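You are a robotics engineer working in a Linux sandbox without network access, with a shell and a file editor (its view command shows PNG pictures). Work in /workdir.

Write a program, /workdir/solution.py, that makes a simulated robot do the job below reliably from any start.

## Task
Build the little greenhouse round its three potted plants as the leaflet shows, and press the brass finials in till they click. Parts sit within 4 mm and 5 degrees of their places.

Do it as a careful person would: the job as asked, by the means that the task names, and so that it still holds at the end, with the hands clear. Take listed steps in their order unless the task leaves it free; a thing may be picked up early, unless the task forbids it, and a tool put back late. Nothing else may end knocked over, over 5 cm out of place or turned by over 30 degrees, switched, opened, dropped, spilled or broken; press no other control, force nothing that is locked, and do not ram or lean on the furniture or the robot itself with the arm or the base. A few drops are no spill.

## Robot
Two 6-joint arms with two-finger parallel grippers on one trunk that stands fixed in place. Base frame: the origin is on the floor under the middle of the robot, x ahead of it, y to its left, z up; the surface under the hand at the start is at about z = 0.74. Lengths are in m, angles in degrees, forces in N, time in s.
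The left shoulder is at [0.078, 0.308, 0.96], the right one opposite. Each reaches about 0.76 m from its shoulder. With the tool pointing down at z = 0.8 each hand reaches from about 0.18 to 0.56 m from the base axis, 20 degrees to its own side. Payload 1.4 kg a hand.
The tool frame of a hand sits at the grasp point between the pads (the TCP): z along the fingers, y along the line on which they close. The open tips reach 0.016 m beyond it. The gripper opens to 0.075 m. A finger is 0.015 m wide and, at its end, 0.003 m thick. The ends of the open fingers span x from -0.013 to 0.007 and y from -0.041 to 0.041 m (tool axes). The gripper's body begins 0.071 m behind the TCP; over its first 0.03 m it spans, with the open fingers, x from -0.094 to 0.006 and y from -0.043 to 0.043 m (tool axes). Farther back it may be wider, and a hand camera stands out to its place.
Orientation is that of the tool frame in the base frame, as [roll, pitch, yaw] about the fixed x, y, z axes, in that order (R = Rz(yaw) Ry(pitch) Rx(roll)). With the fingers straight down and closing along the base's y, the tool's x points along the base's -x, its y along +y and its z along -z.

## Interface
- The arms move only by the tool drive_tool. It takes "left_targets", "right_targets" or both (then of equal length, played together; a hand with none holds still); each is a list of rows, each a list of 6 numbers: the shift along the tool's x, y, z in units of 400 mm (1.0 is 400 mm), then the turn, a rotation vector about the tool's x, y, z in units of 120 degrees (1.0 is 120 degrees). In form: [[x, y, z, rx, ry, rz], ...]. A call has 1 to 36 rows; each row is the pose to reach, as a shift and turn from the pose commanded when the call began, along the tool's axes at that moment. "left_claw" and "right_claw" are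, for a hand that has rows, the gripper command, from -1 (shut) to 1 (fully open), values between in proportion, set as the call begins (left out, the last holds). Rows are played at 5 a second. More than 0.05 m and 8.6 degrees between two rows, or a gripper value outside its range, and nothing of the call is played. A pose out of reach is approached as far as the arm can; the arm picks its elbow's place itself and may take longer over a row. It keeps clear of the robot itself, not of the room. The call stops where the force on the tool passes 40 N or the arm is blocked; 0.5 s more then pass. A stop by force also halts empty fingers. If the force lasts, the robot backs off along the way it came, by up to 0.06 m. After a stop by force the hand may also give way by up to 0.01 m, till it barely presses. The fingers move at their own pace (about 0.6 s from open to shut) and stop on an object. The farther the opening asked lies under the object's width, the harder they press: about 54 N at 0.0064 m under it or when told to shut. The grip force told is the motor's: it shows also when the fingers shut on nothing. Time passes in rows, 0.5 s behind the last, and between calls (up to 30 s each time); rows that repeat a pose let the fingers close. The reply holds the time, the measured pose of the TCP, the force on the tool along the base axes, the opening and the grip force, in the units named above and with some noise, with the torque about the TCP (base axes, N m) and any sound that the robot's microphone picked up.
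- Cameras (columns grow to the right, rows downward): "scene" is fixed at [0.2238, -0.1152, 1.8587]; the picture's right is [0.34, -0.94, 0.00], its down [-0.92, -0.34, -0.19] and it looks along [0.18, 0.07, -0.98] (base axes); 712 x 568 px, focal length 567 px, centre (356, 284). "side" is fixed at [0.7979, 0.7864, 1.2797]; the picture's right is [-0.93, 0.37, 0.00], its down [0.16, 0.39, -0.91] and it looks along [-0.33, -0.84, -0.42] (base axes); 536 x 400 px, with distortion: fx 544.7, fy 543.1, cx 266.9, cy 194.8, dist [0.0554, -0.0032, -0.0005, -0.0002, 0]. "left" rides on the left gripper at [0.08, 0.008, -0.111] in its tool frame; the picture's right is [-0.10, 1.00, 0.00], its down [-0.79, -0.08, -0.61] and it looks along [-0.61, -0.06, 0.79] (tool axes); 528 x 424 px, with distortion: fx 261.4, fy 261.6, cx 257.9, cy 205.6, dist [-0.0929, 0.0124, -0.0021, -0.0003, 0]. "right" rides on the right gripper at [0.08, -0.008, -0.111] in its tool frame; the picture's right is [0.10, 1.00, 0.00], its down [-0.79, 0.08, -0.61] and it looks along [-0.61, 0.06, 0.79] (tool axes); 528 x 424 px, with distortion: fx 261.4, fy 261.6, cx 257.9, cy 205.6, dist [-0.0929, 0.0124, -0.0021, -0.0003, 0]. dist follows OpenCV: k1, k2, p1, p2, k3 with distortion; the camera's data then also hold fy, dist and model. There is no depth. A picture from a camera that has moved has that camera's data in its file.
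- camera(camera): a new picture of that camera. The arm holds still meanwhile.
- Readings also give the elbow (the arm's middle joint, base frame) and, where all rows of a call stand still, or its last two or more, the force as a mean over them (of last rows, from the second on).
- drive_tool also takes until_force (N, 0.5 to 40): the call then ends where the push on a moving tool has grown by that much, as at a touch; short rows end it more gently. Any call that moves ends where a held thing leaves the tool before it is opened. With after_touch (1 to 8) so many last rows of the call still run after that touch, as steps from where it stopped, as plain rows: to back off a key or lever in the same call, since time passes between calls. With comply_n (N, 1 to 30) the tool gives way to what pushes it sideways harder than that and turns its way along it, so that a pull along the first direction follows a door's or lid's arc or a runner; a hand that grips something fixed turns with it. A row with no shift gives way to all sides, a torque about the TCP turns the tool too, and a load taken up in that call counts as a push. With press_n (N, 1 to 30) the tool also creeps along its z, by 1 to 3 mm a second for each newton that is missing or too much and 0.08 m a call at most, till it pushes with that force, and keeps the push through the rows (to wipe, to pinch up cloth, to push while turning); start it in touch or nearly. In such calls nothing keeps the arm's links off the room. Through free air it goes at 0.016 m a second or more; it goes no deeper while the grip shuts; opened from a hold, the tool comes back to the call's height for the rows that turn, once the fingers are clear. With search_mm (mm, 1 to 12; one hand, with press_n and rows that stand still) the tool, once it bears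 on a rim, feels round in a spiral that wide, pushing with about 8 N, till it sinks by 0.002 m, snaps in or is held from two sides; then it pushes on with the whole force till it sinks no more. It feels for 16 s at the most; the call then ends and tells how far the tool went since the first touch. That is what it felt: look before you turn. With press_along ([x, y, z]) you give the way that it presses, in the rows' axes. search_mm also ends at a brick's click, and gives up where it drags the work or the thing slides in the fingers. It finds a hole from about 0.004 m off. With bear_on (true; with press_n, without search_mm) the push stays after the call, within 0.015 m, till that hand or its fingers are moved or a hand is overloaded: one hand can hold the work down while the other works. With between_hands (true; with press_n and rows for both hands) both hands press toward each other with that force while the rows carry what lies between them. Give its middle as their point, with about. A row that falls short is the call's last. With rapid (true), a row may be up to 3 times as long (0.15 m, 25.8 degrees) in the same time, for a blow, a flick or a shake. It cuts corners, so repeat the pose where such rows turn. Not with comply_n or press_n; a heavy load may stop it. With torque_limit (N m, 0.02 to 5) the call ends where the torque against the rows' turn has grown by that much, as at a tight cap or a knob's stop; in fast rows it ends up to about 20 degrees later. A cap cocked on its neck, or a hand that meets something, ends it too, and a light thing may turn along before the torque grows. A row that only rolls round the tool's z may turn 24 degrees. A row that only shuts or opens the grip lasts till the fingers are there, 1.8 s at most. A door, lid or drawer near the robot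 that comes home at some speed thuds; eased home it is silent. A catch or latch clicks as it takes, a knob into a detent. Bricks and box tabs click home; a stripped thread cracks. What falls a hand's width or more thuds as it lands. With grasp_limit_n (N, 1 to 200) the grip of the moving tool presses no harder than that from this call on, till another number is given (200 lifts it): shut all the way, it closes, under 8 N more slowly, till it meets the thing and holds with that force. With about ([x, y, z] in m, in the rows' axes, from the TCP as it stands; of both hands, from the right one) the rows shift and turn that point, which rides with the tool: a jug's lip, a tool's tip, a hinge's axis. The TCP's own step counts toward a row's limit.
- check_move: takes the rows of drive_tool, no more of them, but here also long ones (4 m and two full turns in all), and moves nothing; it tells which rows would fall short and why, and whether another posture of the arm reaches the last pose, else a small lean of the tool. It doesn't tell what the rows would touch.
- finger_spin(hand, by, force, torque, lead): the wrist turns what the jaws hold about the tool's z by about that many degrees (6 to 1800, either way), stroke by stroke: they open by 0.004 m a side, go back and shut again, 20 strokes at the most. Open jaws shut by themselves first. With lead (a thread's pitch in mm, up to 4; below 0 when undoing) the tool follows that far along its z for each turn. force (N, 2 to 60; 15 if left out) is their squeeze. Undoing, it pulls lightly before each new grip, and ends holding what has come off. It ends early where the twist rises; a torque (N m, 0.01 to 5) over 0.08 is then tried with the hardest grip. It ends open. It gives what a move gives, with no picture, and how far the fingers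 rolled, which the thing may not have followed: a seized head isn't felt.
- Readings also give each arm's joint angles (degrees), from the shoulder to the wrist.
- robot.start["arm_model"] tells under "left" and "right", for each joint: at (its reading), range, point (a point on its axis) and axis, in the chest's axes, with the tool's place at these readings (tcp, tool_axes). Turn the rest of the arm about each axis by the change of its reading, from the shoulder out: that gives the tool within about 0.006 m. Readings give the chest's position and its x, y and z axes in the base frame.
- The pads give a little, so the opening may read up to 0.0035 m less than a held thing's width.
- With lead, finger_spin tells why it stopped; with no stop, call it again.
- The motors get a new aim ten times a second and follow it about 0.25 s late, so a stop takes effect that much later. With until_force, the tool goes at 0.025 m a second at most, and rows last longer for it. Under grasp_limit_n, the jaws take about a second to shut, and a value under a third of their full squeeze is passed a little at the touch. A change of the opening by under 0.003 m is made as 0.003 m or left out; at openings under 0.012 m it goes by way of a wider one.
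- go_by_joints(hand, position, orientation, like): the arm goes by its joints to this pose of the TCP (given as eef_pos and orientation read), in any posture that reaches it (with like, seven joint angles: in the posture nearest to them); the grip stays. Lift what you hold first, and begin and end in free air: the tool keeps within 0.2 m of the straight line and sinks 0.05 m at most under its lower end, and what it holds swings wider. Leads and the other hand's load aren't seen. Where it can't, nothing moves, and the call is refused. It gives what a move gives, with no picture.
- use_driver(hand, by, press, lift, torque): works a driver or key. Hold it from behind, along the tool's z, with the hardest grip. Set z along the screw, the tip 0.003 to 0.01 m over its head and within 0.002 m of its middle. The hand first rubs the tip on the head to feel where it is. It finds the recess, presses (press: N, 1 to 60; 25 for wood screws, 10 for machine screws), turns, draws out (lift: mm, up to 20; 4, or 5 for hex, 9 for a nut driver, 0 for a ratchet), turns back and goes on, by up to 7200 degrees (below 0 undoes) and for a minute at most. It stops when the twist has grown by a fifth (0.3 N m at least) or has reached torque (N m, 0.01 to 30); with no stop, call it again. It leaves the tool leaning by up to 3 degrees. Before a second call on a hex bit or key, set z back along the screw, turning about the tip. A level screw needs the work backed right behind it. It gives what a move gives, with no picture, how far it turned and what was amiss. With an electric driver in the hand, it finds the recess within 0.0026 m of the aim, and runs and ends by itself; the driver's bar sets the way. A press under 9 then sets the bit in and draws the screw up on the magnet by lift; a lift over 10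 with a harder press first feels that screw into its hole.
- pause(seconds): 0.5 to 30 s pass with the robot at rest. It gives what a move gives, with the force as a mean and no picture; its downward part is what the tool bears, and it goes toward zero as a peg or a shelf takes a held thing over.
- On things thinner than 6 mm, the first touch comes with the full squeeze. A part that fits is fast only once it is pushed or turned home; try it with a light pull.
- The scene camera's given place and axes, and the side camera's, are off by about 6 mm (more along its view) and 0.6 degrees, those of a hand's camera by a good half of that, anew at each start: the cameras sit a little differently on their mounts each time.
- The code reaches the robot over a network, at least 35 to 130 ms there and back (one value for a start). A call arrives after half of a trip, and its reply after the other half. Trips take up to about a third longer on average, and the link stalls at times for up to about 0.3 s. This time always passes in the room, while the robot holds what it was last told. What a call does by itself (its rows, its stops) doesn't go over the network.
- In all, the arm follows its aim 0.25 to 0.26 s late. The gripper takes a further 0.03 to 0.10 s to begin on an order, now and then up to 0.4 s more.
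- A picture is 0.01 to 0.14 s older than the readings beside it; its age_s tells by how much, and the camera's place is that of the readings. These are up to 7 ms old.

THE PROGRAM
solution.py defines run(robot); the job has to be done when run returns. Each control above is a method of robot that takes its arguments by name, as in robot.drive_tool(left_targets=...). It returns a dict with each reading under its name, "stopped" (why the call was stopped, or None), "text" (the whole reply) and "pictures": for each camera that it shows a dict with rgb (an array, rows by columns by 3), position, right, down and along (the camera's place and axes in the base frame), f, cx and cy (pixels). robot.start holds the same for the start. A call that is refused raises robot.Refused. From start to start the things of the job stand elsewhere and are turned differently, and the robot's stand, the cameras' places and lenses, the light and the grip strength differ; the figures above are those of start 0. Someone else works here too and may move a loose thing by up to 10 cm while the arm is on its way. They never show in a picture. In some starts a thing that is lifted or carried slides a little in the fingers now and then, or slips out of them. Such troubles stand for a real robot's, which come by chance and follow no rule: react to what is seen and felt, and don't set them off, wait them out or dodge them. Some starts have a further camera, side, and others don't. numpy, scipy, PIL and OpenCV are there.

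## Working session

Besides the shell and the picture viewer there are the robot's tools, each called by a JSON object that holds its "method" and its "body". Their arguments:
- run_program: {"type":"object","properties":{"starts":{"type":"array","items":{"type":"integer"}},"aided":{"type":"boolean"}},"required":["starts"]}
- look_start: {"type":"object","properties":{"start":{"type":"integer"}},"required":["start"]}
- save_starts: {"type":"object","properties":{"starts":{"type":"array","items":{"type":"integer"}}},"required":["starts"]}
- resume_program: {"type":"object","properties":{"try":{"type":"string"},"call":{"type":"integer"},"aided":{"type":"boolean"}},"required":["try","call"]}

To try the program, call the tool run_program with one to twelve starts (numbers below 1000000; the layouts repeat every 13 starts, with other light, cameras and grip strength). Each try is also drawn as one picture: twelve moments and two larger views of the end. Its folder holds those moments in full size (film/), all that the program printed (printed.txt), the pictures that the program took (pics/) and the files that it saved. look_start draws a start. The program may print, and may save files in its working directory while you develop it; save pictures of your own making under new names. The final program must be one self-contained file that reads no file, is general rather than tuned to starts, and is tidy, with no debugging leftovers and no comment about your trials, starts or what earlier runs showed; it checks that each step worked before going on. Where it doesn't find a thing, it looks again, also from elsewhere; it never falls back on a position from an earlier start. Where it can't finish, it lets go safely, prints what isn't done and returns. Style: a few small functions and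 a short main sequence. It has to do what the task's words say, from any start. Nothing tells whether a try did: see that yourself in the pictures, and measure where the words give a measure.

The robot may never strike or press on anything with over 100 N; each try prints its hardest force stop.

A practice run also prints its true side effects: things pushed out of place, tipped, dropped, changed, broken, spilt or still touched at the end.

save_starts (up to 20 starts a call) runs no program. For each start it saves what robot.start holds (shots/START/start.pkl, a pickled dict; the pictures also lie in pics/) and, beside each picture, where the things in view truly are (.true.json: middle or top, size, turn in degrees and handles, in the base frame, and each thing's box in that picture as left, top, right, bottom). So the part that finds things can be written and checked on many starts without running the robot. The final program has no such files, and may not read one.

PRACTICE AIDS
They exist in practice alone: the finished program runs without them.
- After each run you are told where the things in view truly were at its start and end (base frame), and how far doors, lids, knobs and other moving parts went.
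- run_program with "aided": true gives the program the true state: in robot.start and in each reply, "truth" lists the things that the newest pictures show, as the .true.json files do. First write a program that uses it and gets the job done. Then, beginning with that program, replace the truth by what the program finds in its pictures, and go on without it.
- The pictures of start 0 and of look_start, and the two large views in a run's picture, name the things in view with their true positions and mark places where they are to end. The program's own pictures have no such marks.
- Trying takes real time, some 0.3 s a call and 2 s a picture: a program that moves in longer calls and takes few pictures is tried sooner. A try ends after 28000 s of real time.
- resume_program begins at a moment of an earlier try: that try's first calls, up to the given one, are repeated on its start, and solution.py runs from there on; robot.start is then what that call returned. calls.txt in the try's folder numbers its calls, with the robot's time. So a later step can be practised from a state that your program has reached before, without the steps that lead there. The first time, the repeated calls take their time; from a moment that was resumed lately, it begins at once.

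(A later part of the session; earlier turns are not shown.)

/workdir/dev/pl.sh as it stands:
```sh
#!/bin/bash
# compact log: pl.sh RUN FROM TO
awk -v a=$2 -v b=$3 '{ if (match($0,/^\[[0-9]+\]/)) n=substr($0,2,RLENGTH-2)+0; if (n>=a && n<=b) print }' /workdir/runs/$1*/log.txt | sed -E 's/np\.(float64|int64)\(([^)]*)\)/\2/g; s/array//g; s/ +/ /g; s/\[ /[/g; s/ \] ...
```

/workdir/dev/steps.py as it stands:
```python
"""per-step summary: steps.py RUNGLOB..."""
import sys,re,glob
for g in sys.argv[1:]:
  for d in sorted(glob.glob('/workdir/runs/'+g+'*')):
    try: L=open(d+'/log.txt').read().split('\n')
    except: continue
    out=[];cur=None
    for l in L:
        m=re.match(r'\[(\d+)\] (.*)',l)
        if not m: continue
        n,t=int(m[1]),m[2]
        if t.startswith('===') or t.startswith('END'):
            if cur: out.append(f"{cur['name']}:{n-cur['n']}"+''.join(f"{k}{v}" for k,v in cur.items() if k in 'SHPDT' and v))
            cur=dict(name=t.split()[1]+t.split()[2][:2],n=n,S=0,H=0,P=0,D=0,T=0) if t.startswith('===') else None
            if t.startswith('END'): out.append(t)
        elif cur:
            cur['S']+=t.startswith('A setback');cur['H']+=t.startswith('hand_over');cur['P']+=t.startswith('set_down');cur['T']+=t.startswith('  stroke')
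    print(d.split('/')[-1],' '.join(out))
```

{"method": "run_program", "body": {"starts": [26,28,29,27]}}

```text
start 26: the program ran to its end; ended at 1666 s after 977 calls; force stops 0; side effects: none; picture: runs/031_start26/film.png
truly, at the start (base frame, m): small aloe pot middle [0.428, -0.05, 0.778], turned -70.0 degrees; small moss pot middle [0.546, 0.198, 0.778], turned 32.0 degrees; small houseleek pot middle [0.428, -0.193, 0.778], turned -149.0 degrees; corner post middle [0.66, 0.25, 0.816], turned -90.0 degrees; corner post middle [0.6, 0.25, 0.816], turned -90.0 degrees; corner post middle [0.54, 0.25, 0.816], turned -90.0 degrees; corner post middle [0.48, 0.25, 0.816], turned -90.0 degrees; wide pane middle [0.67, 0.11, 0.798], turned -90.0 degrees; narrow pane middle [0.566, 0.11, 0.798], turned -90.0 degrees; wide pane middle [0.618, 0.11, 0.798], turned -90.0 degrees; narrow pane middle [0.514, 0.11, 0.798], turned -90.0 degrees; eaves frame middle [0.625, -0.37, 0.755], turned -90.0 degrees; ridge bar middle [0.447, -0.475, 0.758], turned 0.0 degrees; gable middle [0.455, 0.11, 0.776], turned -90.0 degrees; roof pane middle [0.495, -0.34, 0.758], turned -90.0 degrees; gable middle [0.395, 0.11, 0.776], turned -90.0 degrees
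truly, at the end (base frame, m): small aloe pot middle [0.526, -0.07, 0.799], turned 24.0 degrees; small moss pot middle [0.54, -0.114, 0.799], turned 127.0 degrees; small houseleek pot middle [0.555, -0.158, 0.799], turned -85.0 degrees; corner post middle [0.473, -0.052, 0.82], turned -71.0 degrees; corner post middle [0.56, -0.023, 0.82], turned -71.0 degrees; corner post middle [0.524, -0.204, 0.82], turned -161.0 degrees; corner post middle [0.611, -0.174, 0.82], turned -161.0 degrees; wide pane middle [0.618, 0.102, 0.766], turned -86.0 degrees; narrow pane middle [0.562, 0.111, 0.799], turned -90.0 degrees; wide pane middle [0.585, -0.099, 0.819], turned -72.0 degrees; narrow pane middle [0.511, 0.111, 0.798], turned -90.0 degrees; eaves frame middle [0.624, -0.369, 0.755], turned -90.0 degrees; ridge bar middle [0.447, -0.475, 0.758], turned 0.0 degrees; gable middle [0.452, 0.11, 0.776], turned -90.0 degrees; roof pane middle [0.494, -0.339, 0.758], turned -90.0 degrees; gable middle [0.392, 0.11, 0.776], turned -90.0 degrees
[473] REPLY drive_tool stopped in row 4 (left hand): the arm was blocked (hand on something outside); the commanded pose is now the measured one None
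[475] REPLY drive_tool stopped in row 6 (left hand): the arm was blocked (hand on something outside); the commanded pose is now the measured one None
[477] REPLY drive_tool stopped in row 5 (left hand): the arm was blocked (hand on something outside); the commanded pose is now the measured one None
[479] REPLY drive_tool stopped in row 5 (left hand): the arm was blocked (hand on something outside); the commanded pose is now the measured one None
[481] REPLY drive_tool stopped in row 5 (left hand): the arm was blocked (hand on something outside); the commanded pose is now the measured one None
[483] REPLY drive_tool stopped in row 4 (left hand): the arm was blocked (hand on something outside); the commanded pose is now the measured one None
[553] A setback: the wide is not where it was seen.
[591] A setback: the wide no longer shows.
[701] A setback: the wide does not go in.
[811] REPLY drive_tool stopped in row 7 (left hand): the held thing left the tool; the commanded pose is now the measured one None
[812] A setback: the wide has slipped out.
[869] A setback: no wide is in sight.
[920] A setback: no wide is in sight.
[975] A setback: no wide is in sight.
[975] FAILED
[977] END 8 t=1666 real=1353

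start 28: the program ran to its end; ended at 1497 s after 826 calls; force stops 0; side effects: none; picture: runs/031_start28/film.png
truly, at the start (base frame, m): small aloe pot middle [0.392, -0.155, 0.778], turned -53.0 degrees; small moss pot middle [0.378, -0.072, 0.778], turned 31.0 degrees; small houseleek pot middle [0.297, -0.145, 0.778], turned -144.0 degrees; corner post middle [0.61, 0.25, 0.816], turned -90.0 degrees; corner post middle [0.55, 0.25, 0.816], turned -90.0 degrees; corner post middle [0.49, 0.25, 0.816], turned -90.0 degrees; corner post middle [0.43, 0.25, 0.816], turned -90.0 degrees; wide pane middle [0.62, 0.11, 0.798], turned -90.0 degrees; narrow pane middle [0.516, 0.11, 0.798], turned -90.0 degrees; wide pane middle [0.568, 0.11, 0.798], turned -90.0 degrees; narrow pane middle [0.464, 0.11, 0.798], turned -90.0 degrees; eaves frame middle [0.651, -0.421, 0.755], turned -10.0 degrees; ridge bar middle [0.276, -0.294, 0.749], turned 96.0 degrees; gable middle [0.405, 0.11, 0.776], turned -90.0 degrees; roof pane middle [0.492, -0.321, 0.758], turned 81.0 degrees; gable middle [0.345, 0.11, 0.776], turned -90.0 degrees
truly, at the end (base frame, m): small aloe pot middle [0.484, -0.064, 0.799], turned -21.0 degrees; small moss pot middle [0.499, -0.11, 0.799], turned 62.0 degrees; small houseleek pot middle [0.514, -0.154, 0.799], turned -51.0 degrees; corner post middle [0.429, -0.048, 0.82], turned -161.0 degrees; corner post middle [0.516, -0.018, 0.82], turned -71.0 degrees; corner post middle [0.482, -0.199, 0.82], turned -161.0 degrees; corner post middle [0.569, -0.169, 0.82], turned -160.0 degrees; wide pane middle [0.384, -0.229, 0.761], turned -22.0 degrees; narrow pane middle [0.511, 0.112, 0.798], turned -90.0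 degrees; wide pane middle [0.542, -0.093, 0.819], turned -71.0 degrees; narrow pane middle [0.459, 0.111, 0.798], turned -90.0 degrees; eaves frame middle [0.65, -0.418, 0.755], turned -9.0 degrees; ridge bar middle [0.276, -0.294, 0.749], turned 96.0 degrees; gable middle [0.4, 0.111, 0.776], turned -90.0 degrees; roof pane middle [0.491, -0.322, 0.758], turned 81.0 degrees; gable middle [0.34, 0.11, 0.776], turned -90.0 degrees
[407] A setback: the wide is out of reach.
[641] A setback: the wide is not where it was seen.
[704] A setback: no wide is in sight.
[767] A setback: no wide is in sight.
[822] A setback: no wide is in sight.
[822] FAILED
[826] END 8 t=1497 real=1162

start 29: the program ran to its end; ended at 1922 s after 1128 calls; force stops 0; side effects: none; picture: runs/031_start29/film.png
truly, at the start (base frame, m): small aloe pot middle [0.325, -0.042, 0.769], turned 122.0 degrees; small moss pot middle [0.35, 0.262, 0.778], turned -89.0 degrees; small houseleek pot middle [0.405, -0.034, 0.778], turned 113.0 degrees; corner post middle [0.66, 0.4, 0.816], turned -90.0 degrees; corner post middle [0.6, 0.4, 0.816], turned -90.0 degrees; corner post middle [0.54, 0.4, 0.816], turned -90.0 degrees; corner post middle [0.48, 0.4, 0.816], turned -90.0 degrees; wide pane middle [0.67, 0.26, 0.798], turned -90.0 degrees; narrow pane middle [0.566, 0.26, 0.798], turned -90.0 degrees; wide pane middle [0.618, 0.26, 0.798], turned -90.0 degrees; narrow pane middle [0.514, 0.26, 0.798], turned -90.0 degrees; eaves frame middle [0.637, -0.274, 0.755], turned 3.0 degrees; ridge bar middle [0.42, -0.321, 0.758], turned -3.0 degrees; gable middle [0.455, 0.26, 0.776], turned -90.0 degrees; roof pane middle [0.495, -0.19, 0.758], turned -90.0 degrees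; gable middle [0.395, 0.26, 0.776], turned -90.0 degrees
truly, at the end (base frame, m): small aloe pot middle [0.527, 0.083, 0.799], turned 34.0 degrees; small moss pot middle [0.543, 0.038, 0.799], turned -85.0 degrees; small houseleek pot middle [0.557, -0.01, 0.799], turned 117.0 degrees; corner post middle [0.474, 0.098, 0.82], turned -161.0 degrees; corner post middle [0.561, 0.128, 0.82], turned -71.0 degrees; corner post middle [0.525, -0.053, 0.82], turned -161.0 degrees; corner post middle [0.613, -0.024, 0.82], turned -71.0 degrees; wide pane middle [0.669, 0.249, 0.798], turned -90.0 degrees; narrow pane middle [0.564, 0.261, 0.798], turned -90.0 degrees; wide pane middle [0.587, 0.052, 0.819], turned -71.0 degrees; narrow pane middle [0.512, 0.26, 0.798], turned -90.0 degrees; eaves frame middle [0.637, -0.273, 0.755], turned 3.0 degrees; ridge bar middle [0.42, -0.321, 0.758], turned -3.0 degrees; gable middle [0.453, 0.26, 0.776], turned -90.0 degrees; roof pane middle [0.495, -0.19, 0.758], turned -90.0 degrees; gable middle [0.393, 0.26, 0.776], turned -90.0 degrees
[398] A setback: there is no room to lay the wide down.
[401] A setback: no clear way for the right arm.
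[434] A setback: the fingers do not get round the wide.
[571] A setback: the wide is stuck.
[627] A setback: the fingers have missed the wide.
[660] A setback: the wide is stuck.
[702] A setback: the fingers have missed the wide.
[757] A setback: no wide is in sight.
[821] A setback: the wide is stuck.
[880] A setback: no wide is in sight.
[933] A setback: the fingers have missed the wide.
[982] A setback: the wide is stuck.
[1023] A setback: the wide is stuck.
[1071] A setback: the wide is stuck.
[1124] A setback: no wide is in sight.
[1124] FAILED
[1128] END 8 t=1922 real=1614

start 27: the program ran to its end; ended at 2598 s after 1577 calls; force stops 0; side effects: none; picture: runs/031_start27/film.png
truly, at the start (base frame, m): small aloe pot middle [0.343, -0.107, 0.778], turned -30.0 degrees; small moss pot middle [0.261, 0.081, 0.778], turned -154.0 degrees; small houseleek pot middle [0.302, -0.008, 0.778], turned 85.0 degrees; corner post middle [0.56, 0.35, 0.816], turned -90.0 degrees; corner post middle [0.5, 0.35, 0.816], turned -90.0 degrees; corner post middle [0.44, 0.35, 0.816], turned -90.0 degrees; corner post middle [0.38, 0.35, 0.816], turned -90.0 degrees; wide pane middle [0.57, 0.21, 0.798], turned -90.0 degrees; narrow pane middle [0.466, 0.21, 0.798], turned -90.0 degrees; wide pane middle [0.518, 0.21, 0.798], turned -90.0 degrees; narrow pane middle [0.414, 0.21, 0.798], turned -90.0 degrees; eaves frame middle [0.525, -0.27, 0.755], turned -90.0 degrees; ridge bar middle [0.347, -0.375, 0.758], turned 0.0 degrees; gable middle [0.355, 0.21, 0.776], turned -90.0 degrees; roof pane middle [0.395, -0.24, 0.758], turned -90.0 degrees; gable middle [0.295, 0.21, 0.776], turned -90.0 degrees
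truly, at the end (base frame, m): small aloe pot middle [0.461, 0.036, 0.799], turned -11.0 degrees; small moss pot middle [0.463, -0.011, 0.799], turned 56.0 degrees; small houseleek pot middle [0.462, -0.061, 0.799], turned -64.0 degrees; corner post middle [0.416, 0.068, 0.82], turned -180.0 degrees; corner post middle [0.508, 0.069, 0.82], turned 1.0 degrees; corner post middle [0.417, -0.092, 0.82], turned 180.0 degrees; corner post middle [0.509, -0.091, 0.82], turned -89.0 degrees; wide pane middle [0.417, -0.012, 0.819], turned -90.0 degrees; narrow pane middle [0.463, 0.068, 0.819], turned 0.0 degrees; wide pane middle [0.509, -0.011, 0.819], turned -90.0 degrees; narrow pane middle [0.463, -0.092, 0.819], turned 1.0 degrees; eaves frame middle [0.463, -0.012, 0.876], turned -90.0 degrees; ridge bar middle [0.463, -0.012, 0.921], turned 90.0 degrees; gable middle [0.462, 0.054, 0.899], turned 1.0 degrees; roof pane middle [0.502, -0.011, 0.916], turned -90.0 degrees; gable middle [0.463, -0.077, 0.899], turned -180.0 degrees
[98] A setback: no clear way for the right arm.
[145] A setback: no clear way for the left arm.
[1084] A setback: the finial is out of reach.
[1113] REPLY drive_tool stopped in row 25 (left hand): the held thing left the tool; the commanded pose is now the measured one thud
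[1114] A setback: the finial has slipped out.
[1284] A setback: the finial does not go in.
[1346] A setback: the finial does not go in.
[1406] A setback: the finial does not go in.
[1505] A setback: the roof does not go in.
[1577] END 19 t=2598 real=2706
```

```bash
cd /workdir && python dev/steps.py 031 && bash dev/pl.sh 031_start26 345 600 | grep -v "^\[[0-9]*\] \(dip\|blur\)" | cut -c1-150
```

```text
031_start26 0re:59P1 1bl:39 2ye:38 3po:45 4po:42 5po:53 6po:46 7wi:433S3H3T71 8wi:184S4 END 8 t=1666 real=1353
031_start27 0re:35 1bl:52S1 2ye:40S1 3po:48 4po:44 5po:55 6po:68 7wi:136T30 8wi:72 9na:142T37 10na:66 11ea:37 12ga:48 13ga:43 14ri:54 15fi:89P1 16fi:382S5P2 17ro:83S1 18ro:45 END 19 t=2598 real=2706
031_start28 0re:47 1bl:35 2ye:38 3po:47 4po:49 5po:43 6po:44 7wi:285S1H1P1T24 8wi:200S4 END 8 t=1497 real=1162
031_start29 0re:40 1bl:40 2ye:44 3po:49 4po:42 5po:44 6po:39 7wi:204S3H4T14 8wi:588S12 END 8 t=1922 real=1614
[345] settle True 4 [0.5 0.2 -0.1] [-0.8 -0.7 -0.2] n 0.9 bend 33
[347] look l [0.5 -0.1 -0.7] r [0.1 0.1 0.1] post 0.80 [-0.1 0 0 0 0.1 0.1]
[353] sink True 3 [[-0.2, 0.3, 0.0]] F [-0.5 -0.5 2.9]
[356] look l [0 -0.1 0.4] r [0 0.2 0.1] post 0.78 [0.1 0.1 0.1 0.1 -0.2 0]
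[360] look l [-0.2 -0.7 -0.5] r [0.1 0.1 0] post 0.89 [0.1 -0.1 0.2 0 -0.1 0]
[360] DONE post [0.1 -0.1 0.2 0 -0.1 0]
[360] === 7 wide t=620 real=482
[368] stock ea 0.87 ri 0.97 ro 0.98 fi 0.80 fi 0.66 ro 0.77
[368] move_base (([-20., 0., 18.]),)
[368] shove (([-50., 100., 11.]), ([-0.4, -0.9, 0]), 25, 'from', ([-0.6, -0.5, -0.1]))
[373] look l [1.3 1.1 0.6] 
[375] stroke l [-2.1 -13.3 2.9 1.7 -0.9 2.9] left [-8.3 -17.3 -1.] F [-3.2 9.4 4.7]
[376] stroke l [-5.1 -13.6 0 -1.2 0.4 -2.] left [-3.1 -3.7 -1.1] F [-2.5 6.6 2.7]
[377] stroke l [0 -0.5 0.4 0.1 -0.1 -0.2] left [-3.1 -3.2 -1.5] F [2.7 1.9 -0.6]
[378] stroke l [-5.4 -7.7 -1.1 -0.7 0.6 -1.8] left [2.2 4.5 -0.4] F [0.9 2.7 -0.4]
[380] look l [0.8 0.5 0.1] BASE [1.7 -22.3 6.9]
[380] shove (([50., -100., 11.]), ([0., 1., 0]), 25, 'from', ([1.7, -22.3, 6.9]))
[383] look r [0.2 1.4 1.1] 
[385] stroke r [-1.5 7.8 -3.5 -1.5 0.8 -2.2] left [-1.2 22.9 7.] F [3.3 -6.1 0.2]
[386] stroke r [0.2 18. 1.4 0.3 -0.5 1.3] left [-1.4 4.9 5.6] F [6.7 -2.9 -2.5]
[387] stroke r [-0.2 0.5 0 0.1 0 0.1] left [-1.1 4.4 5.5] F [3.4 -2.6 -1.6]
[388] stroke r [-0.5 1.5 0.3 0.3 0 0.2] left [-0.6 2.9 5.2] F [3.3 -4.1 -2.]
[389] stroke r [-0.5 1.8 1. 0.6 0.1 0.1] left [-0.1 1.1 4.2] F [3.8 -4.7 -3.2]
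[390] stroke r [-0.7 2.1 0.9 0.5 0 0.3] left [0.6 -0.9 3.2] F [2.3 -4.5 -2.1]
[392] look r [0.1 0.1 0.1] BASE [-3.7 -2.5 11.5]
[392] shove (([50., -100., 11.]), ([0., 1., 0]), 15, 'from', ([-3.7, -2.5, 11.5]))
[395] look r [0.5 -2.7 0.2] 
[397] stroke r [-4.8 9.3 -10.7 -0.9 0.6 -1.3] left [-3.6 15.4 6.3] F [2.8 -4.5 -0.8]
[398] stroke r [-0.4 1.4 1.6 0.1 0.3 0.1] left [-3.3 14. 4.7] F [3.8 -5.2 -2.1]
[399] stroke r [-0.2 0.6 0 0.1 0.1 0] left [-3.1 13.3 4.6] F [6.1 -4.6 -0.8]
[400] stroke r [-0.5 1.4 0.2 0 0.1 0.1] left [-2.6 12. 4.5] F [4.4 -6.9 -1.2]
[401] stroke r [-0.8 3.4 0.4 0.3 0.1 0.3] left [-1.9 8.5 4.1] F [3.1 -6.5 -0.8]
[402] stroke r [-0.8 4.2 0.9 0.2 0.1 0.4] left [-1.1 4.4 3.2] F [7. -6. -0.5]
[403] stroke r [-0.3 2.4 0.8 0.3 -0.1 0.3] left [-0.7 2. 2.4] F [9.1 -6.6 -1.7]
[404] stroke r [-0.9 3.7 1.4 0.4 0 0.3] left [0.2 -1.7 1.] F [7.9 -6.6 -1.7]
[406] look r [0.1 1.9 0.4] BASE [-11.7 6.9 17.1]
[406] shove (([0., 100., 11.]), ([-0.4, -0.9, 0]), 8, 'from', ([-11.7, 6.9, 17.1]))
[416] look r [-1.6 1. -1.3] BASE [-12.3 7. 17.2]
[418] stroke r [-2. -4.7 -5.8 0.7 0.5 1.4] left [3.4 -9.2 4.7] F [2. 6. -1.9]
[419] stroke r [-0.4 -0.8 0.6 -0.2 0.1 -0.1] left [3.8 -8.4 4.1] F [3.2 6.5 -3.2]
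[420] stroke r [-0.3 -0.6 -0.1 -0.1 0 0] left [4.1 -7.7 4.3] F [2.3 7.1 -2.9]
[421] stroke r [-2.7 -4.7 -0.9 -1.1 0.4 -0.1] left [6.8 -3. 5.2] F [2.3 7.1 -1.9]
[422] stroke r [0.7 -1.1 0.3 0 -0.1 -0.2] left [6.1 -2. 4.8] F [-1. 4.5 -1.5]
[423] stroke r [1.6 -5.6 1.6 -0.9 -0.5 -1.] left [4.5 3.6 3.3] F [-0.3 5. -1.4]
[425] look r [1.2 -1.3 -0.2] BASE [-10.2 -3.6 18.]
[425] shove (([50., -100., 11.]), ([-0.4, 0.9, 0]), 9, 'from', ([-10.2, -3.6, 18.]))
[429] look r [-0.3 1.2 0.4] 
[431] stroke r [-8.4 6.1 -7.6 -0.3 0.9 -0.3] left [-1.3 9.2 5.5] F [5.5 -1.7 -1.8]
[432] stroke r [-0.4 0.5 0.1 0.1 -0.2 0] left [-0.9 8.7 5.4] F [6.4 -2.9 -3.]
[433] stroke r [-0.2 0.4 -0.1 0 0 0.1] left [-0.7 8.3 5.4] F [6.5 -3.6 -1.5]
[434] stroke r [-0.2 0.8 0 0.1 0 -0.1] left [-0.4 7.4 5.4] F [7.6 -4.4 -2.1]
[435] stroke r [-5.7 14.9 1.2 1.5 0.7 1.8] left [5.3 -7.4 4.3] F [5.8 -2.8 -2.]
[437] look r [0 0.6 0.6] BASE [-18.7 10.7 20.2]
[437] shove (([50., 100., 11.]), ([0., -1., 0]), 11, 'from', ([-18.7, 10.7, 20.2]))
[437] shove (([50., 100., 11.]), ([-0.4, -0.9, 0]), 11, 'from', ([-18.7, 10.7, 20.2]))
[437] shove (([0., 100., 11.]), ([0., -1., 0]), 10, 'from', ([-18.7, 10.7, 20.2]))
[443] look r [0.1 -1.6 -0.7] 
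[445] stroke r [1.9 -7.9 -4.4 0.7 0.1 1.2] left [3.4 -8.6 4.7] F [2.2 6.2 -0.2]
[446] stroke r [-1.1 -2.5 0.4 -0.2 0.1 -0.1] left [4.6 -6.1 4.3] F [0.3 7.3 -2.2]
[447] stroke r [0.2 -0.9 0.2 -0.1 0.1 -0.1] left [4.3 -5.2 4.1] F [-2.2 2.5 -2.6]
[448] stroke r [1.5 -4.8 1.1 -0.8 0.1 -0.4] left [2.8 -0.4 3.] F [-2.5 4.3 -1.5]
[449] stroke r [2.8 -4.2 2.2 -0.5 -0.8 -1.] left [0 3.9 0.8] F [-2.4 3.6 -2.3]
[451] look r [0.1 0.3 -0.2] BASE [-14.2 -0.3 20.2]
[451] shove (([-50., -100., 11.]), ([-0.4, 0.9, 0]), 8, 'from', ([-14.2, -0.3, 20.2]))
[456] look r [0.8 -1.5 0.8] 
[458] stroke r [-4.6 6.7 -3.1 -0.6 0.1 -0.3] left [-4. 8.5 1.7] F [4.8 -3.4 -0.7]
[459] stroke r [-1.7 0.5 -0.3 0.1 0.4 0.1] left [-2.3 8. 2.] F [4.5 -3.5 -0.6]
[460] stroke r [-1.1 0.6 0.1 0.1 0.3 0] left [-1.3 7.4 1.9] F [4.8 -3.6 -0.7]
[461] stroke r [-1.6 1.7 -0.4 0.3 0.2 0.1] left [0.3 5.7 2.3] F [5.5 -3.2 -1.]
[462] stroke r [-1.5 2.4 0.8 0.5 0.3 0.4] left [1.8 3.3 1.4] F [1.8 -4. -0.8]
[463] stroke r [-10 13.2 0.6 1.7 2.1 1.6] left [11.7 -9.9 0.8] F [1.3 -2.3 -1.4]
[465] look r [0 1.5 0.1] BASE [-19.9 16.4 15.1]
[465] shove (([0., 100., 11.]), ([-0.4, -0.9, 0]), 18, 'from', ([-19.9, 16.4, 15.1]))
[470] look l [1.7 1.3 0.6] 
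[472] stroke l [0.7 -14.7 -4.1 1.3 0.1 1.6] left [-0.6 -10.9 4.5] F [-3.5 6.5 3.6]
[473] REPLY drive_tool stopped in row 4 (left hand): the arm was blocked (hand on something outside); the commanded pose is now the measured one None
[474] stroke l [-0.3 0.7 -0.2 0.2 0 0.2] left [-0.3 -11.6 4.7] F [-0.9 -0.1 -0.5]
[475] REPLY drive_tool stopped in row 6 (left hand): the arm was blocked (hand on something outside); the commanded pose is now the measured one None
[476] stroke l [-1.3 -2.9 -0.1 -0.2 0.2 -0.5] left [1. -8.7 4.8] F [0.6 -0.1 0.8]
[477] REPLY drive_tool stopped in row 5 (left hand): the arm was blocked (hand on something outside); the commanded pose is now the measured one None
[478] stroke l [-0.1 -0.2 0 0 0 0] left [1. -8.5 4.8] F [0 0.7 -0.4]
[479] REPLY drive_tool stopped in row 5 (left hand): the arm was blocked (hand on something outside); the commanded pose is now the measured one None
[480] stroke l [-0.9 -1.7 -0.1 -0.1 0.1 -0.3] left [2. -6.8 4.8] F [0.1 0.5 -0.2]
[481] REPLY drive_tool stopped in row 5 (left hand): the arm was blocked (hand on something outside); the commanded pose is now the measured one None
[482] stroke l [-3. -5.8 -0.5 -0.5 0.4 -1.2] left [5. -1.1 5.3] F [-0.4 0 0]
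[483] REPLY drive_tool stopped in row 4 (left hand): the arm was blocked (hand on something outside); the commanded pose is now the measured one None
[484] stroke l [-0.8 -1.8 -0.4 -0.3 0.3 -0.5] left [5.8 0.7 5.8] F [-0.3 -0.3 0.3]
[486] look l [1.1 -0.3 0.5] BASE [-13.7 -1.8 15.8]
[486] shove (([50., -100., 11.]), ([0., 1., 0]), 6, 'from', ([-13.7, -1.8, 15.8]))
[490] look r [0.4 0 0.3] 
[492] stroke r [2.2 6.5 -2.9 -1.3 -0.7 -0.7] left [-4.1 5.8 3.5] F [5. -2.7 -0.3]
[493] stroke r [0 0.7 -0.2 0 -0.1 0.1] left [-4.1 5.1 3.7] F [6.7 -3.6 -1.3]
[494] stroke r [-0.1 0.8 -0.1 0 -0.1 0.1] left [-4. 4.3 3.9] F [6.3 -4.6 -2.7]
[495] stroke r [-1.4 3.4 0.5 0.6 0.2 0.2] left [-2.6 0.9 3.4] F [6.5 -4.1 -2.6]
[496] stroke r [-6.1 13.6 1.3 1.3 0.7 2.] left [3.6 -12.7 2.] F [5.6 -3.5 -1.4]
[498] look r [0.2 0.6 0.4] BASE [-22.7 14.2 18.8]
[498] shove (([0., 100., 11.]), ([0., -1., 0]), 14, 'from', ([-22.7, 14.2, 18.8]))
[508] look r [-0.2 0.5 -0.3] 
[510] stroke r [0.2 -9.4 -7.3 0.9 0.9 1.7] left [5.2 -12.1 5.] F [1.5 7.6 -1.2]
[511] stroke r [-0.1 -1.1 0 -0.1 0 -0.2] left [5.3 -10.9 5.] F [1.1 7.1 -1.1]
[512] stroke r [0.5 -1.4 0.1 -0.3 0.1 0.1] left [4.8 -9.5 4.9] F [0.3 7.2 -1.1]
[513] stroke r [3.7 -18.7 0.4 -2.4 0.3 -1.9] left [1.2 9.2 4.5] F [1.5 6. -1.9]
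[515] look r [-0.5 0.2 -0.5] BASE [-17.9 -7.4 19.2]
[515] shove (([-50., -100., 11.]), ([0., 1., 0]), 8, 'from', ([-17.9, -7.4, 19.2]))
[519] look r [0.4 0.7 1.7] 
[521] stroke r [-3.9 8.2 -4.5 -0.9 -0.1 -0.2] left [-2.1 7.7 2.] F [3.8 -3.8 -0.7]
[522] stroke r [-0.5 0.7 0 0.1 0.1 0] left [-1.7 6.9 1.9] F [3.6 -4.4 -2.2]
[523] stroke r [-0.9 0.8 0.1 0.1 0.3 -0.1] left [-0.7 6.1 1.8] F [4.2 -4.7 -0.8]
[524] stroke r [-0.3 4.3 1.2 0.7 -0.1 0.4] left [-0.5 1.8 0.6] F [4.1 -4.6 -1.3]
[525] stroke r [-7.9 12.3 0.5 1.1 1.7 1.] left [7.4 -10.5 0.1] F [4.3 -3.4 -1.2]
[527] look r [0.3 0.1 0.1] BASE [-21.6 9.2 15.1]
[527] shove (([-50., 100., 11.]), ([0., -1., 0]), 12, 'from', ([-21.6, 9.2, 15.1]))
[530] look r [0.6 -0.5 1.4] 
[532] stroke r [-0.1 -10.5 -6.8 0.9 0.4 0.6] left [4.9 -10.2 3.6] F [2.7 6.9 -1.2]
[533] stroke r [-0.2 -2.6 0.7 -0.3 0.1 -0.1] left [5.1 -7.7 2.9] F [1.9 6.9 -1.5]
[534] stroke r [0.4 -4. 1.5 -0.7 0.5 -0.3] left [4.7 -3.7 1.3] F [-2.6 4. -1.5]
[535] stroke r [0.8 -0.4 -0.3 0 -0.2 0.1] left [3.9 -3.3 1.6] F [0.7 8.4 0.6]
[536] stroke r [4.9 -14.2 1.6 -2.1 -0.7 -1.3] left [-0.9 10.9 0.1] F [-0.3 5.7 -0.9]
[538] look r [-0.1 -0.1 -0.6] BASE [-13.3 -7.8 19.2]
[538] shove (([0., -100., 11.]), ([-0.4, 0.9, 0]), 10, 'from', ([-13.3, -7.8, 19.2]))
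[541] look r [0.1 1. 0.6] 
[543] stroke r [-3.4 4.6 -3. -1.3 -0.5 -0.7] left [-1.2 10.1 5.1] F [5.8 -3.7 -1.2]
[544] stroke r [-0.3 0.7 -0.2 0 -0.2 0.1] left [-0.8 9.4 5.3] F [6.8 -5. -0.9]
[545] stroke r [-0.6 0.4 0.2 0 0 0] left [-0.2 9. 5.2] F [5. -4.1 -1.9]
[546] stroke r [-0.2 0.7 -0.1 0.1 0.1 0] left [0 8.3 5.2] F [7.1 -4.5 -0.9]
[547] stroke r [-5.3 6. -0.7 1.1 0.8 0.5] left [5.3 2.3 6.] F [7. -5.1 0.3]
[549] look r [0.4 0.2 0.6] BASE [-16.4 0.1 18.5]
[549] take ('wide', 'left', 'at', ([57.9, 224.9, 0.1]), 'tilt', 67.0, 'skew', -4, ([0 , 7.4, 91.1]))
[552] look l [-1.8 1.1 0.4] wide 0.14 [0 0 0 0 0 0]
[553] look l [-0.1 0 0] wide 0.27 [0 0 0 0 0 0]
[553] A setback: the wide is not where it was seen.
[553] peer (['wide'], ([57.7, 224.8]))
[556] look l [1.1 0.9 2.1] 
[557] search eye ['wide'] [('wide', 0.84, [58.0, 225.0, -0.0])]
[562] stock ea 0.88 ri 0.95 ro 0.97 fi 0.72 fi 0.63 ro 0.78
[562] take ('wide', 'left', 'at', ([57.8, 225.1, -0.3]), 'tilt', 52.0, 'skew', -8, ([0 , 54.3, 92.9]))
[565] look l [-0.6 0.9 1.2] wide 0.63 [0.3 0 -0.2 -0.3 -0.3 -0.3]
[567] look l [0.2 0.2 0.2] wide 0.49 [0 -0.1 -0.1 0 -0.2 0.1]
[569] look l [-0.4 0.1 -2.2] wide 0.79 [0 0 0 0 0 0]
[571] look l [0 0.2 -0.4] wide 0.91 [-0.1 0.1 0.1 0 0 0]
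[573] look l [0.3 -0.7 1.2] wide 0.90 [-0.1 0 -0.1 0.1 0 0]
[577] settle True 3 [0.1 -0.6 0.2] [-0.9 0.4 -0.3] n 0.5 bend 40
[580] hand_over left
[588] look r [0.5 -0.3 -0.5] l [-1. -1.6 0.6] wide 0.42 [0.6 0.7 0 0.3 -0.2 0.2]
[591] look rLOST [-0.1 0.2 -0.4 0 0 0] l [0.3 -0.1 0.1] wide 0.30 [0 0 0 0 0 0]
[591] A setback: the wide no longer shows.
[591] set_in_place ('left', 'opening', 2.2, 'tilt', 52.0, 'drop', 0.009)
[598] look l [-1.9 -0.2 -1.4] r [1.5 -0.9 -0.2] wide 0.76 [-0.5 -0.2 -1. -0.4 0 -0.2]
```

```bash
cd /workdir && bash dev/pl.sh 031_start26 591 815 | grep -v "^\[[0-9]*\] \(blur\|stock\)" | cut -c1-130 | awk '{ if ($2=="look" && ++k%3) next; print }' | head -120
```

```text
[591] A setback: the wide no longer shows.
[591] set_in_place ('left', 'opening', 2.2, 'tilt', 52.0, 'drop', 0.009)
[612] settle False 14 [2.5 -1. 3.2] [-0.3 -1.3 0.1] n 3.3 bend 15
[614] look l [-0.2 -1.4 1.7] r [0.4 -0.4 0.1] wide 0.76 [-0.1 0.2 -0.5 0.1 0 -0.1]
[628] settle False 14 [-2.8 0.6 -14.6] [0.3 0.7 0.1] n 4.9 bend 12
[636] settle True 6 [0.5 0.1 1.] [-0.8 -0.4 0.1] n 0.7 bend 12
[652] settle False 14 [-1.3 0.1 -4.3] [0.2 -0.1 0.1] n 1.4 bend 14
[654] look l [-1.2 -1.4 0] r [0.2 -0.3 -0.1] wide 0.77 [0 -0.1 0 0.1 0 0]
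[655] dip 17.5 [-0.1 0 -17.5] F [-1.9 1.6 -1.1]
[667] settle True 12 [0 -0.3 1.9] [-0.8 -0.8 0.2] n 0.9 bend 20
[668] dip 11.3 [3.3 -2.1 -6.4] F [-1.4 1.8 -0.5]
[669] dip 6.9 [4.1 -3.2 -2.2] F [-6.6 3.3 -2.1]
[670] dip 7.8 [3.5 -3.1 -1.1] F [-4.1 2.5 0.8]
[671] push 2.0 [1.8 -1.2 -2.4 -0.2 -0.3 -0.1] F [2.4 -0.8 3.7] op 2.2
[672] sink True 2 [[-14.3, 13.7, -2.0], [-16.6, 13.0, 3.0]] F [-1.8 1.7 1.4]
[676] push 2.0 [-3.2 1.7 -8.8 0.9 1.3 0.1] F [-6.1 3.7 -0.6] op 2.6
[680] push 2.0 [-2.7 2.4 -13. 1.2 1.3 0.3] F [-3. 2.2 1.] op 2.8
[684] push 2.0 [-2.4 2.2 -7.8 1. 1. 0.3] F [1.5 -0.2 2.1] op 2.8
[688] push 2.0 [-2.7 3.4 -13.3 1.4 1.3 0.5] F [1.9 -0.4 1.5] op 2.8
[692] push 2.0 [-1.8 3. -8.1 1.1 0.7 0.5] F [-5.3 3.6 0.3] op 2.8
[696] push 2.0 [-2.5 3.8 -9.7 1.1 1. 0.5] F [-4.5 3.1 1.2] op 2.8
[697] sink True 24 [[0.3, -3.3, 0.4], [1.1, -3.0, -0.8]] F [-4.5 3. -0.4]
[699] refind base [-1.3 1.1 0 0 0 0.1]
[701] A setback: the wide does not go in.
[701] hand_over left
[713] look r [0 0.1 -0.2] l [0.1 -0.1 0] wide 0.77 [-0.1 -0.3 0 -0.2 0.1 0]
[717] settle True 0 [1.1 -0.2 -0.2] [0 0 -0.2] n 0.9 bend 68
[722] hand_over right
[731] look l [0 -0.5 -1.5] r [0 0.2 0.1] wide 0.64 [0 0 0.1 -0.2 0 0]
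[739] settle True 4 [1.1 0.4 -0.4] [-0.7 -0.2 0.7] n 0.9 bend 119
[744] set_in_place ('left', 'opening', 2.2, 'tilt', 68.0, 'drop', 0.009)
[755] settle True 5 [-0.1 0 0.6] [-0.1 -1. -0.3] n 0.8 bend 34
[757] look l [-0.1 -0.4 -0.4] r [-0.2 0.1 -0.1] wide 0.57 [0 -0.3 0.1 0 0 0.1]
[758] dip 11.3 [-0.1 0 -1.7] F [-3.4 1.8 1.]
[759] dip 11.5 [-0.1 -0.3 -5.8] F [-4.7 2.2 -1.3]
[760] dip 8.2 [0.3 0.1 -0.5] F [-1.1 1.8 1.]
[761] push 2.0 [-4. 5.1 -17.6 2.2 2.5 0.9] F [0.1 0.1 -0.5] op 2.2
[762] sink True 2 [[7.4, -8.2, 18.4], [9.4, -7.1, 9.8]] F [-0.6 0.2 1.]
[770] settle True 8 [-0.7 0.2 -2.6] [-0.3 -0.2 0.1] n 0.9 bend 38
[773] dip 14.3 [0 0.2 -17.] F [-3.6 2.2 -0.2]
[778] sink True 4 [[-0.3, -1.0, 2.6], [0.1, -0.8, 2.6]] F [0.4 0.5 0.8]
[786] sink True 5 [[-0.5, 1.1, 1.1], [-0.3, 1.1, 1.8]] F [0.8 -0.6 1.6]
[789] refind base [-0.6 -0.2 0 0 0 0.1]
[789] look l [0.2 0.3 -0.3] r [-0.1 0.2 0] wide 0.70 [0 0.8 -0.4 0 0.2 0]
[793] refind base [-0.6 -0.3 0 0 0 0.1]
[793] DONE wide [-0.1 0 0.1 0.1 0 0]
[793] === 8 wide t=1328 real=1106
[798] take ('wide', 'left', 'at', ([109.3, 225.3, -0.1]), 'tilt', 53.0, 'skew', -16, ([0 , 6.3, 92.9]))
[803] look l [0.6 0.2 1.4] wide 0.82 [0 0.2 0.2 0 0 0]
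[807] settle True 1 [0.4 0.8 0.5] [0.6 -0.1 0.1] n 0.7 bend 30
[811] REPLY drive_tool stopped in row 7 (left hand): the held thing left the tool; the commanded pose is now the measured one None
[812] A setback: the wide has slipped out.
[812] peer (['wide'], ([116. , 226.2]))
```

```bash
cd /workdir && f(){ bash dev/pl.sh $1 $2 $3 | grep -v "^\[[0-9]*\] \(blur\|stock\|stroke\|shove\|refind\|dip\)" | cut -c1-130 | awk '{ if ($2=="look" && $0 !~ /wide/) next; print }'; }; f 031_start28 395 520 | head -50; echo; f 031_start29 375 450 | head -30; f 031_start29 540 630 | head -30
```

```text
[401] take ('wide', 'left', 'at', ([58.2, 224.9, 0.2]), 'tilt', 53.0, 'skew', 0, ([0 , 30.3, 92.9]))
[405] look l [0.5 0.2 1.6] wide 0.77 [0.1 0 0 0 0 0]
[407] look l [1.2 0.1 1.3] wide 0.85 [-6. 7.8 -0.1 -0.2 0 -5.4]
[407] A setback: the wide is out of reach.
[412] take ('wide', 'left', 'at', ([110.1, 224.7, 0.2]), 'tilt', 60.0, 'skew', -8, ([0 , -5.1, 92.]))
[415] look l [0 0.8 1.8] wide 0.43 [0.1 -0.1 0 0 0.1 0]
[417] look l [0 -0.5 0.4] wide 0.85 [-0.1 0 0.1 0.1 -0.1 0]
[419] look l [0.5 0 0.7] wide 0.60 [-0.1 0.1 0.1 0 -0.1 0]
[420] settle True 0 [0.3 0.7 -1.7] [0.1 0.2 -0.1] n 0.9 bend 31
[425] set_in_place ('left', 'opening', 2.2, 'tilt', 60.0, 'drop', 0.0)
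[431] look l [0.4 -0.1 0.1] r [2. -1.6 0.1] wide 0.68 [0.1 -8.6 -0.4 -4.4 -0.1 -0.1]
[431] hand_over left
[440] look r [-0.2 0.3 1.6] l [-2.8 -1.4 -0.1] wide 0.52 [0.4 4.2 -0.3 -0.7 0.2 -0.2]
[443] look r [0.1 0.7 -0.2] l [0.2 0.1 0] wide 0.53 [0 0.5 0 0 0 -0.1]
[446] look r [0.2 -0.2 -0.7] l [0.1 0 -0.1] wide 0.53 [0 0.2 0 0 0 0]
[449] look r [0.1 0.3 1.] l [0 -0.1 0.1] wide 0.51 [0 0.1 0 0 0 0]
[452] look r [0 0.3 0.3] l [0 -0.1 -0.1] wide 0.50 [0 0.1 0 0 0 0]
[454] settle True 1 [0.7 -0.4 0.5] [-0.1 -0.1 -0.2] n 0.8 bend 135
[459] set_down ('right', ([419. , -195. , 819.9]))
[462] look r [3.3 1.7 -1.2] wide 0.64 [0.3 -1.3 -5.9 4.3 -0.3 0.1]
[467] sink False 4 [[-4.3, -1.0, -4.6]] F [-3.2 -2.3 2.2]
[474] search scene camera ['finial'] [('finial', 0.21, [-221.0, -155.0, 1.0])]
[474] peer (['finial'], ([-220.4, -171.7]))
[478] search eye ['finial'] []
[478] peer (['finial'], ([-241.8, 292.9]))
[482] search eye ['finial'] []
[482] peer (['finial'], ([-180., 420]))
[486] search eye ['finial'] []
[486] peer (['finial'], ([10., 420]))
[490] search eye ['finial'] []
[490] peer (['finial'], ([-180., 270]))
[494] search eye ['finial'] []
[494] peer (['finial'], ([10., 270]))
[498] search eye ['finial'] []
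[498] peer (['finial'], ([-180., 120]))
[502] search eye ['finial'] []
[502] peer (['finial'], ([10., 120]))
[506] search eye ['finial'] []
[506] peer (['finial'], ([-180., -30]))
[510] search eye ['finial'] []
[510] peer (['finial'], ([10., -30]))
[516] search eye ['finial'] []
[516] peer (['finial'], ([-180., -180]))
[520] search eye ['finial'] []
[520] peer (['finial'], ([10., -180]))

[375] take ('wide', 'left', 'at', ([58.2, 224.7, 0.3]), 'tilt', 52.0, 'skew', -12, ([0 , 6.3, 92.9]))
[379] look l [-0.5 1. -2.] wide 0.79 [-0.4 0.1 0.1 0 -0.1 -0.2]
[381] look l [0.3 1.3 -0.7] wide 0.70 [-0.1 0.1 0 0 0 0]
[383] look l [0.2 -0.6 0.4] wide 0.78 [0 0.1 0.1 0 0 0]
[385] look l [0 0.7 -0.2] wide 0.64 [0 0.2 0.1 -0.1 0 0]
[387] settle True 1 [0 -0.2 1.6] [0.2 -0.6 -0.6] n 0.9 bend 29
[392] set_in_place ('left', 'opening', 2.3, 'tilt', 53.0, 'drop', 0.009)
[398] look l [1.4 1.9 0.6] r [-0.2 0 1.3] wide 0.70 [0.1 -7.7 -0.5 -4.9 0.1 0.2]
[398] A setback: there is no room to lay the wide down.
[398] hand_over left
[401] A setback: no clear way for the right arm.
[401] hand_over left
[407] look r [-2. 1.2 -1.3] l [1.1 1.6 -0.5] wide 0.53 [-0.3 0.1 -1.6 -1. 0.2 -0.1]
[410] look r [0.5 -0.5 -0.7] l [1.3 1.6 0] wide 0.53 [-0.1 0.5 -0.2 0.2 0.1 0.1]
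[413] look r [0.1 -0.1 0.1] l [0.4 0.2 0.8] wide 0.53 [-0.2 0.5 -0.1 0.1 0.1 0.1]
[416] look r [-0.5 -0.9 -1.3] l [0.7 0.8 0.1] wide 0.56 [-0.4 -1. 0.1 -0.1 0.1 0.3]
[419] look r [0.8 -1.2 -0.3] l [0.4 0.5 0.2] wide 0.56 [-0.2 -0.1 0 0.1 0.2 0.1]
[434] settle False 14 [2.9 1.6 14.6] [2.2 -3.4 0.3] n 8.1 bend 117
[434] A setback: the fingers do not get round the wide.
[434] hand_over left
[445] look rLOST [-1.2 0.8 -0.4 0 0.1 0.3] l [0.3 0.3 -2.1] wide 0.62 [1. -0.2 2.8 0 -0.5 -0.7]
[448] look r [-0.2 0.3 -0.7] l [0 0 0.1] wide 0.64 [0.1 0.7 0.2 0 -0.1 0]
[540] look l [-0.5 -0.4 -0.2] r [0 0 0] wide 0.76 [-0.2 -0.2 0.1 0.1 -0.1 0.1]
[540] DONE wide [-0.3 -0.1 0.6 0.2 -0.1 0.1]
[540] === 8 wide t=890 real=772
[547] take ('wide', 'left', 'at', ([110 , 224.8, 0.3]), 'tilt', 52.0, 'skew', -20, ([0 , -29.7, 92.9]))
[550] look l [-0.3 0.9 -0.8] wide 0.86 [-0.1 -0.2 0.4 0 0 -0.1]
[552] look l [0.5 0.9 0.1] wide 0.86 [0 0.1 0.1 0 -0.1 0]
[554] look l [0.1 0 0.5] wide 0.82 [0 0.1 0 0 0 0]
[556] look l [0.2 0 0.2] wide 0.83 [0 0.1 0 0 0 0]
[562] settle True 5 [0.6 0.7 0.8] [1.4 -0.5 -0.8] n 0.9 bend 30
[571] A setback: the wide is stuck.
[571] peer (['wide'], ([108. , 232.6]))
[575] search eye ['wide'] []
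[578] search scene camera ['wide'] []
[578] peer (['wide'], ([-180., 420]))
[582] search eye ['wide'] []
[582] peer (['wide'], ([10., 420]))
[586] search eye ['wide'] []
[586] peer (['wide'], ([-180., 270]))
[590] search eye ['wide'] []
[590] peer (['wide'], ([10., 270]))
[594] search eye ['wide'] []
[594] peer (['wide'], ([-180., 120]))
[598] search eye ['wide'] []
[598] peer (['wide'], ([10., 120]))
[602] search eye ['wide'] []
[602] peer (['wide'], ([-180., -30]))
[606] search eye ['wide'] []
[606] peer (['wide'], ([10., -30]))
[610] search eye ['wide'] []
[610] peer (['wide'], ([-180., -180]))
```

```bash
cd /workdir && wc -l src/*.py && ls && ls dev && cat dev/cfg.json
```

```text
   128 src/a_kin.py
   328 src/b_vis.py
   214 src/c_shapes.py
   296 src/d_arm.py
   302 src/e_shop.py
   245 src/f_plan.py
   218 src/g_find.py
   486 src/h_work.py
    21 src/i_main.py
  2238 total
dev
log.txt
pics
runs
shots
solution.py
src
src_023
src_028
src_030
start0
v
b1.py
b2.py
build.py
bundle1.pkl
c1.py
c2.py
c3.pkl
c3.py
c4.py
c5.py
cfg.json
d1.py
d2.py
d3.py
devarm.py
e1.py
e2.py
e3.py
e4.py
e5.py
e6.py
e7.py
e8.py
f1.py
f2.py
found0.pkl
found1.pkl
found10.pkl
found11.pkl
found2.pkl
found3.pkl
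found4.pkl
found5.pkl
found6.pkl
found7.pkl
found8.pkl
found9.pkl
g1.py
g10.py
g2.py
g3.py
g4.py
g5.py
g6.py
g7.py
g8.py
g9.py
harness.py
j1.py
j2.py
j3.py
k1.py
k2.py
k3.py
kin.py
lg.py
m.py
m1.py
o1.py
o2.py
o3.py
off.py
pl.sh
poses1.pkl
pshapes.py
rp.py
st.py
steps.py
sub.py
sv.py
t1.py
v1.py
view.py
vis.py
w1.py
w2.py
x1.py
x2.py
x3.py
x4.py
x5.py
x6.py
x7.py
x8.py
z.py
{}
```

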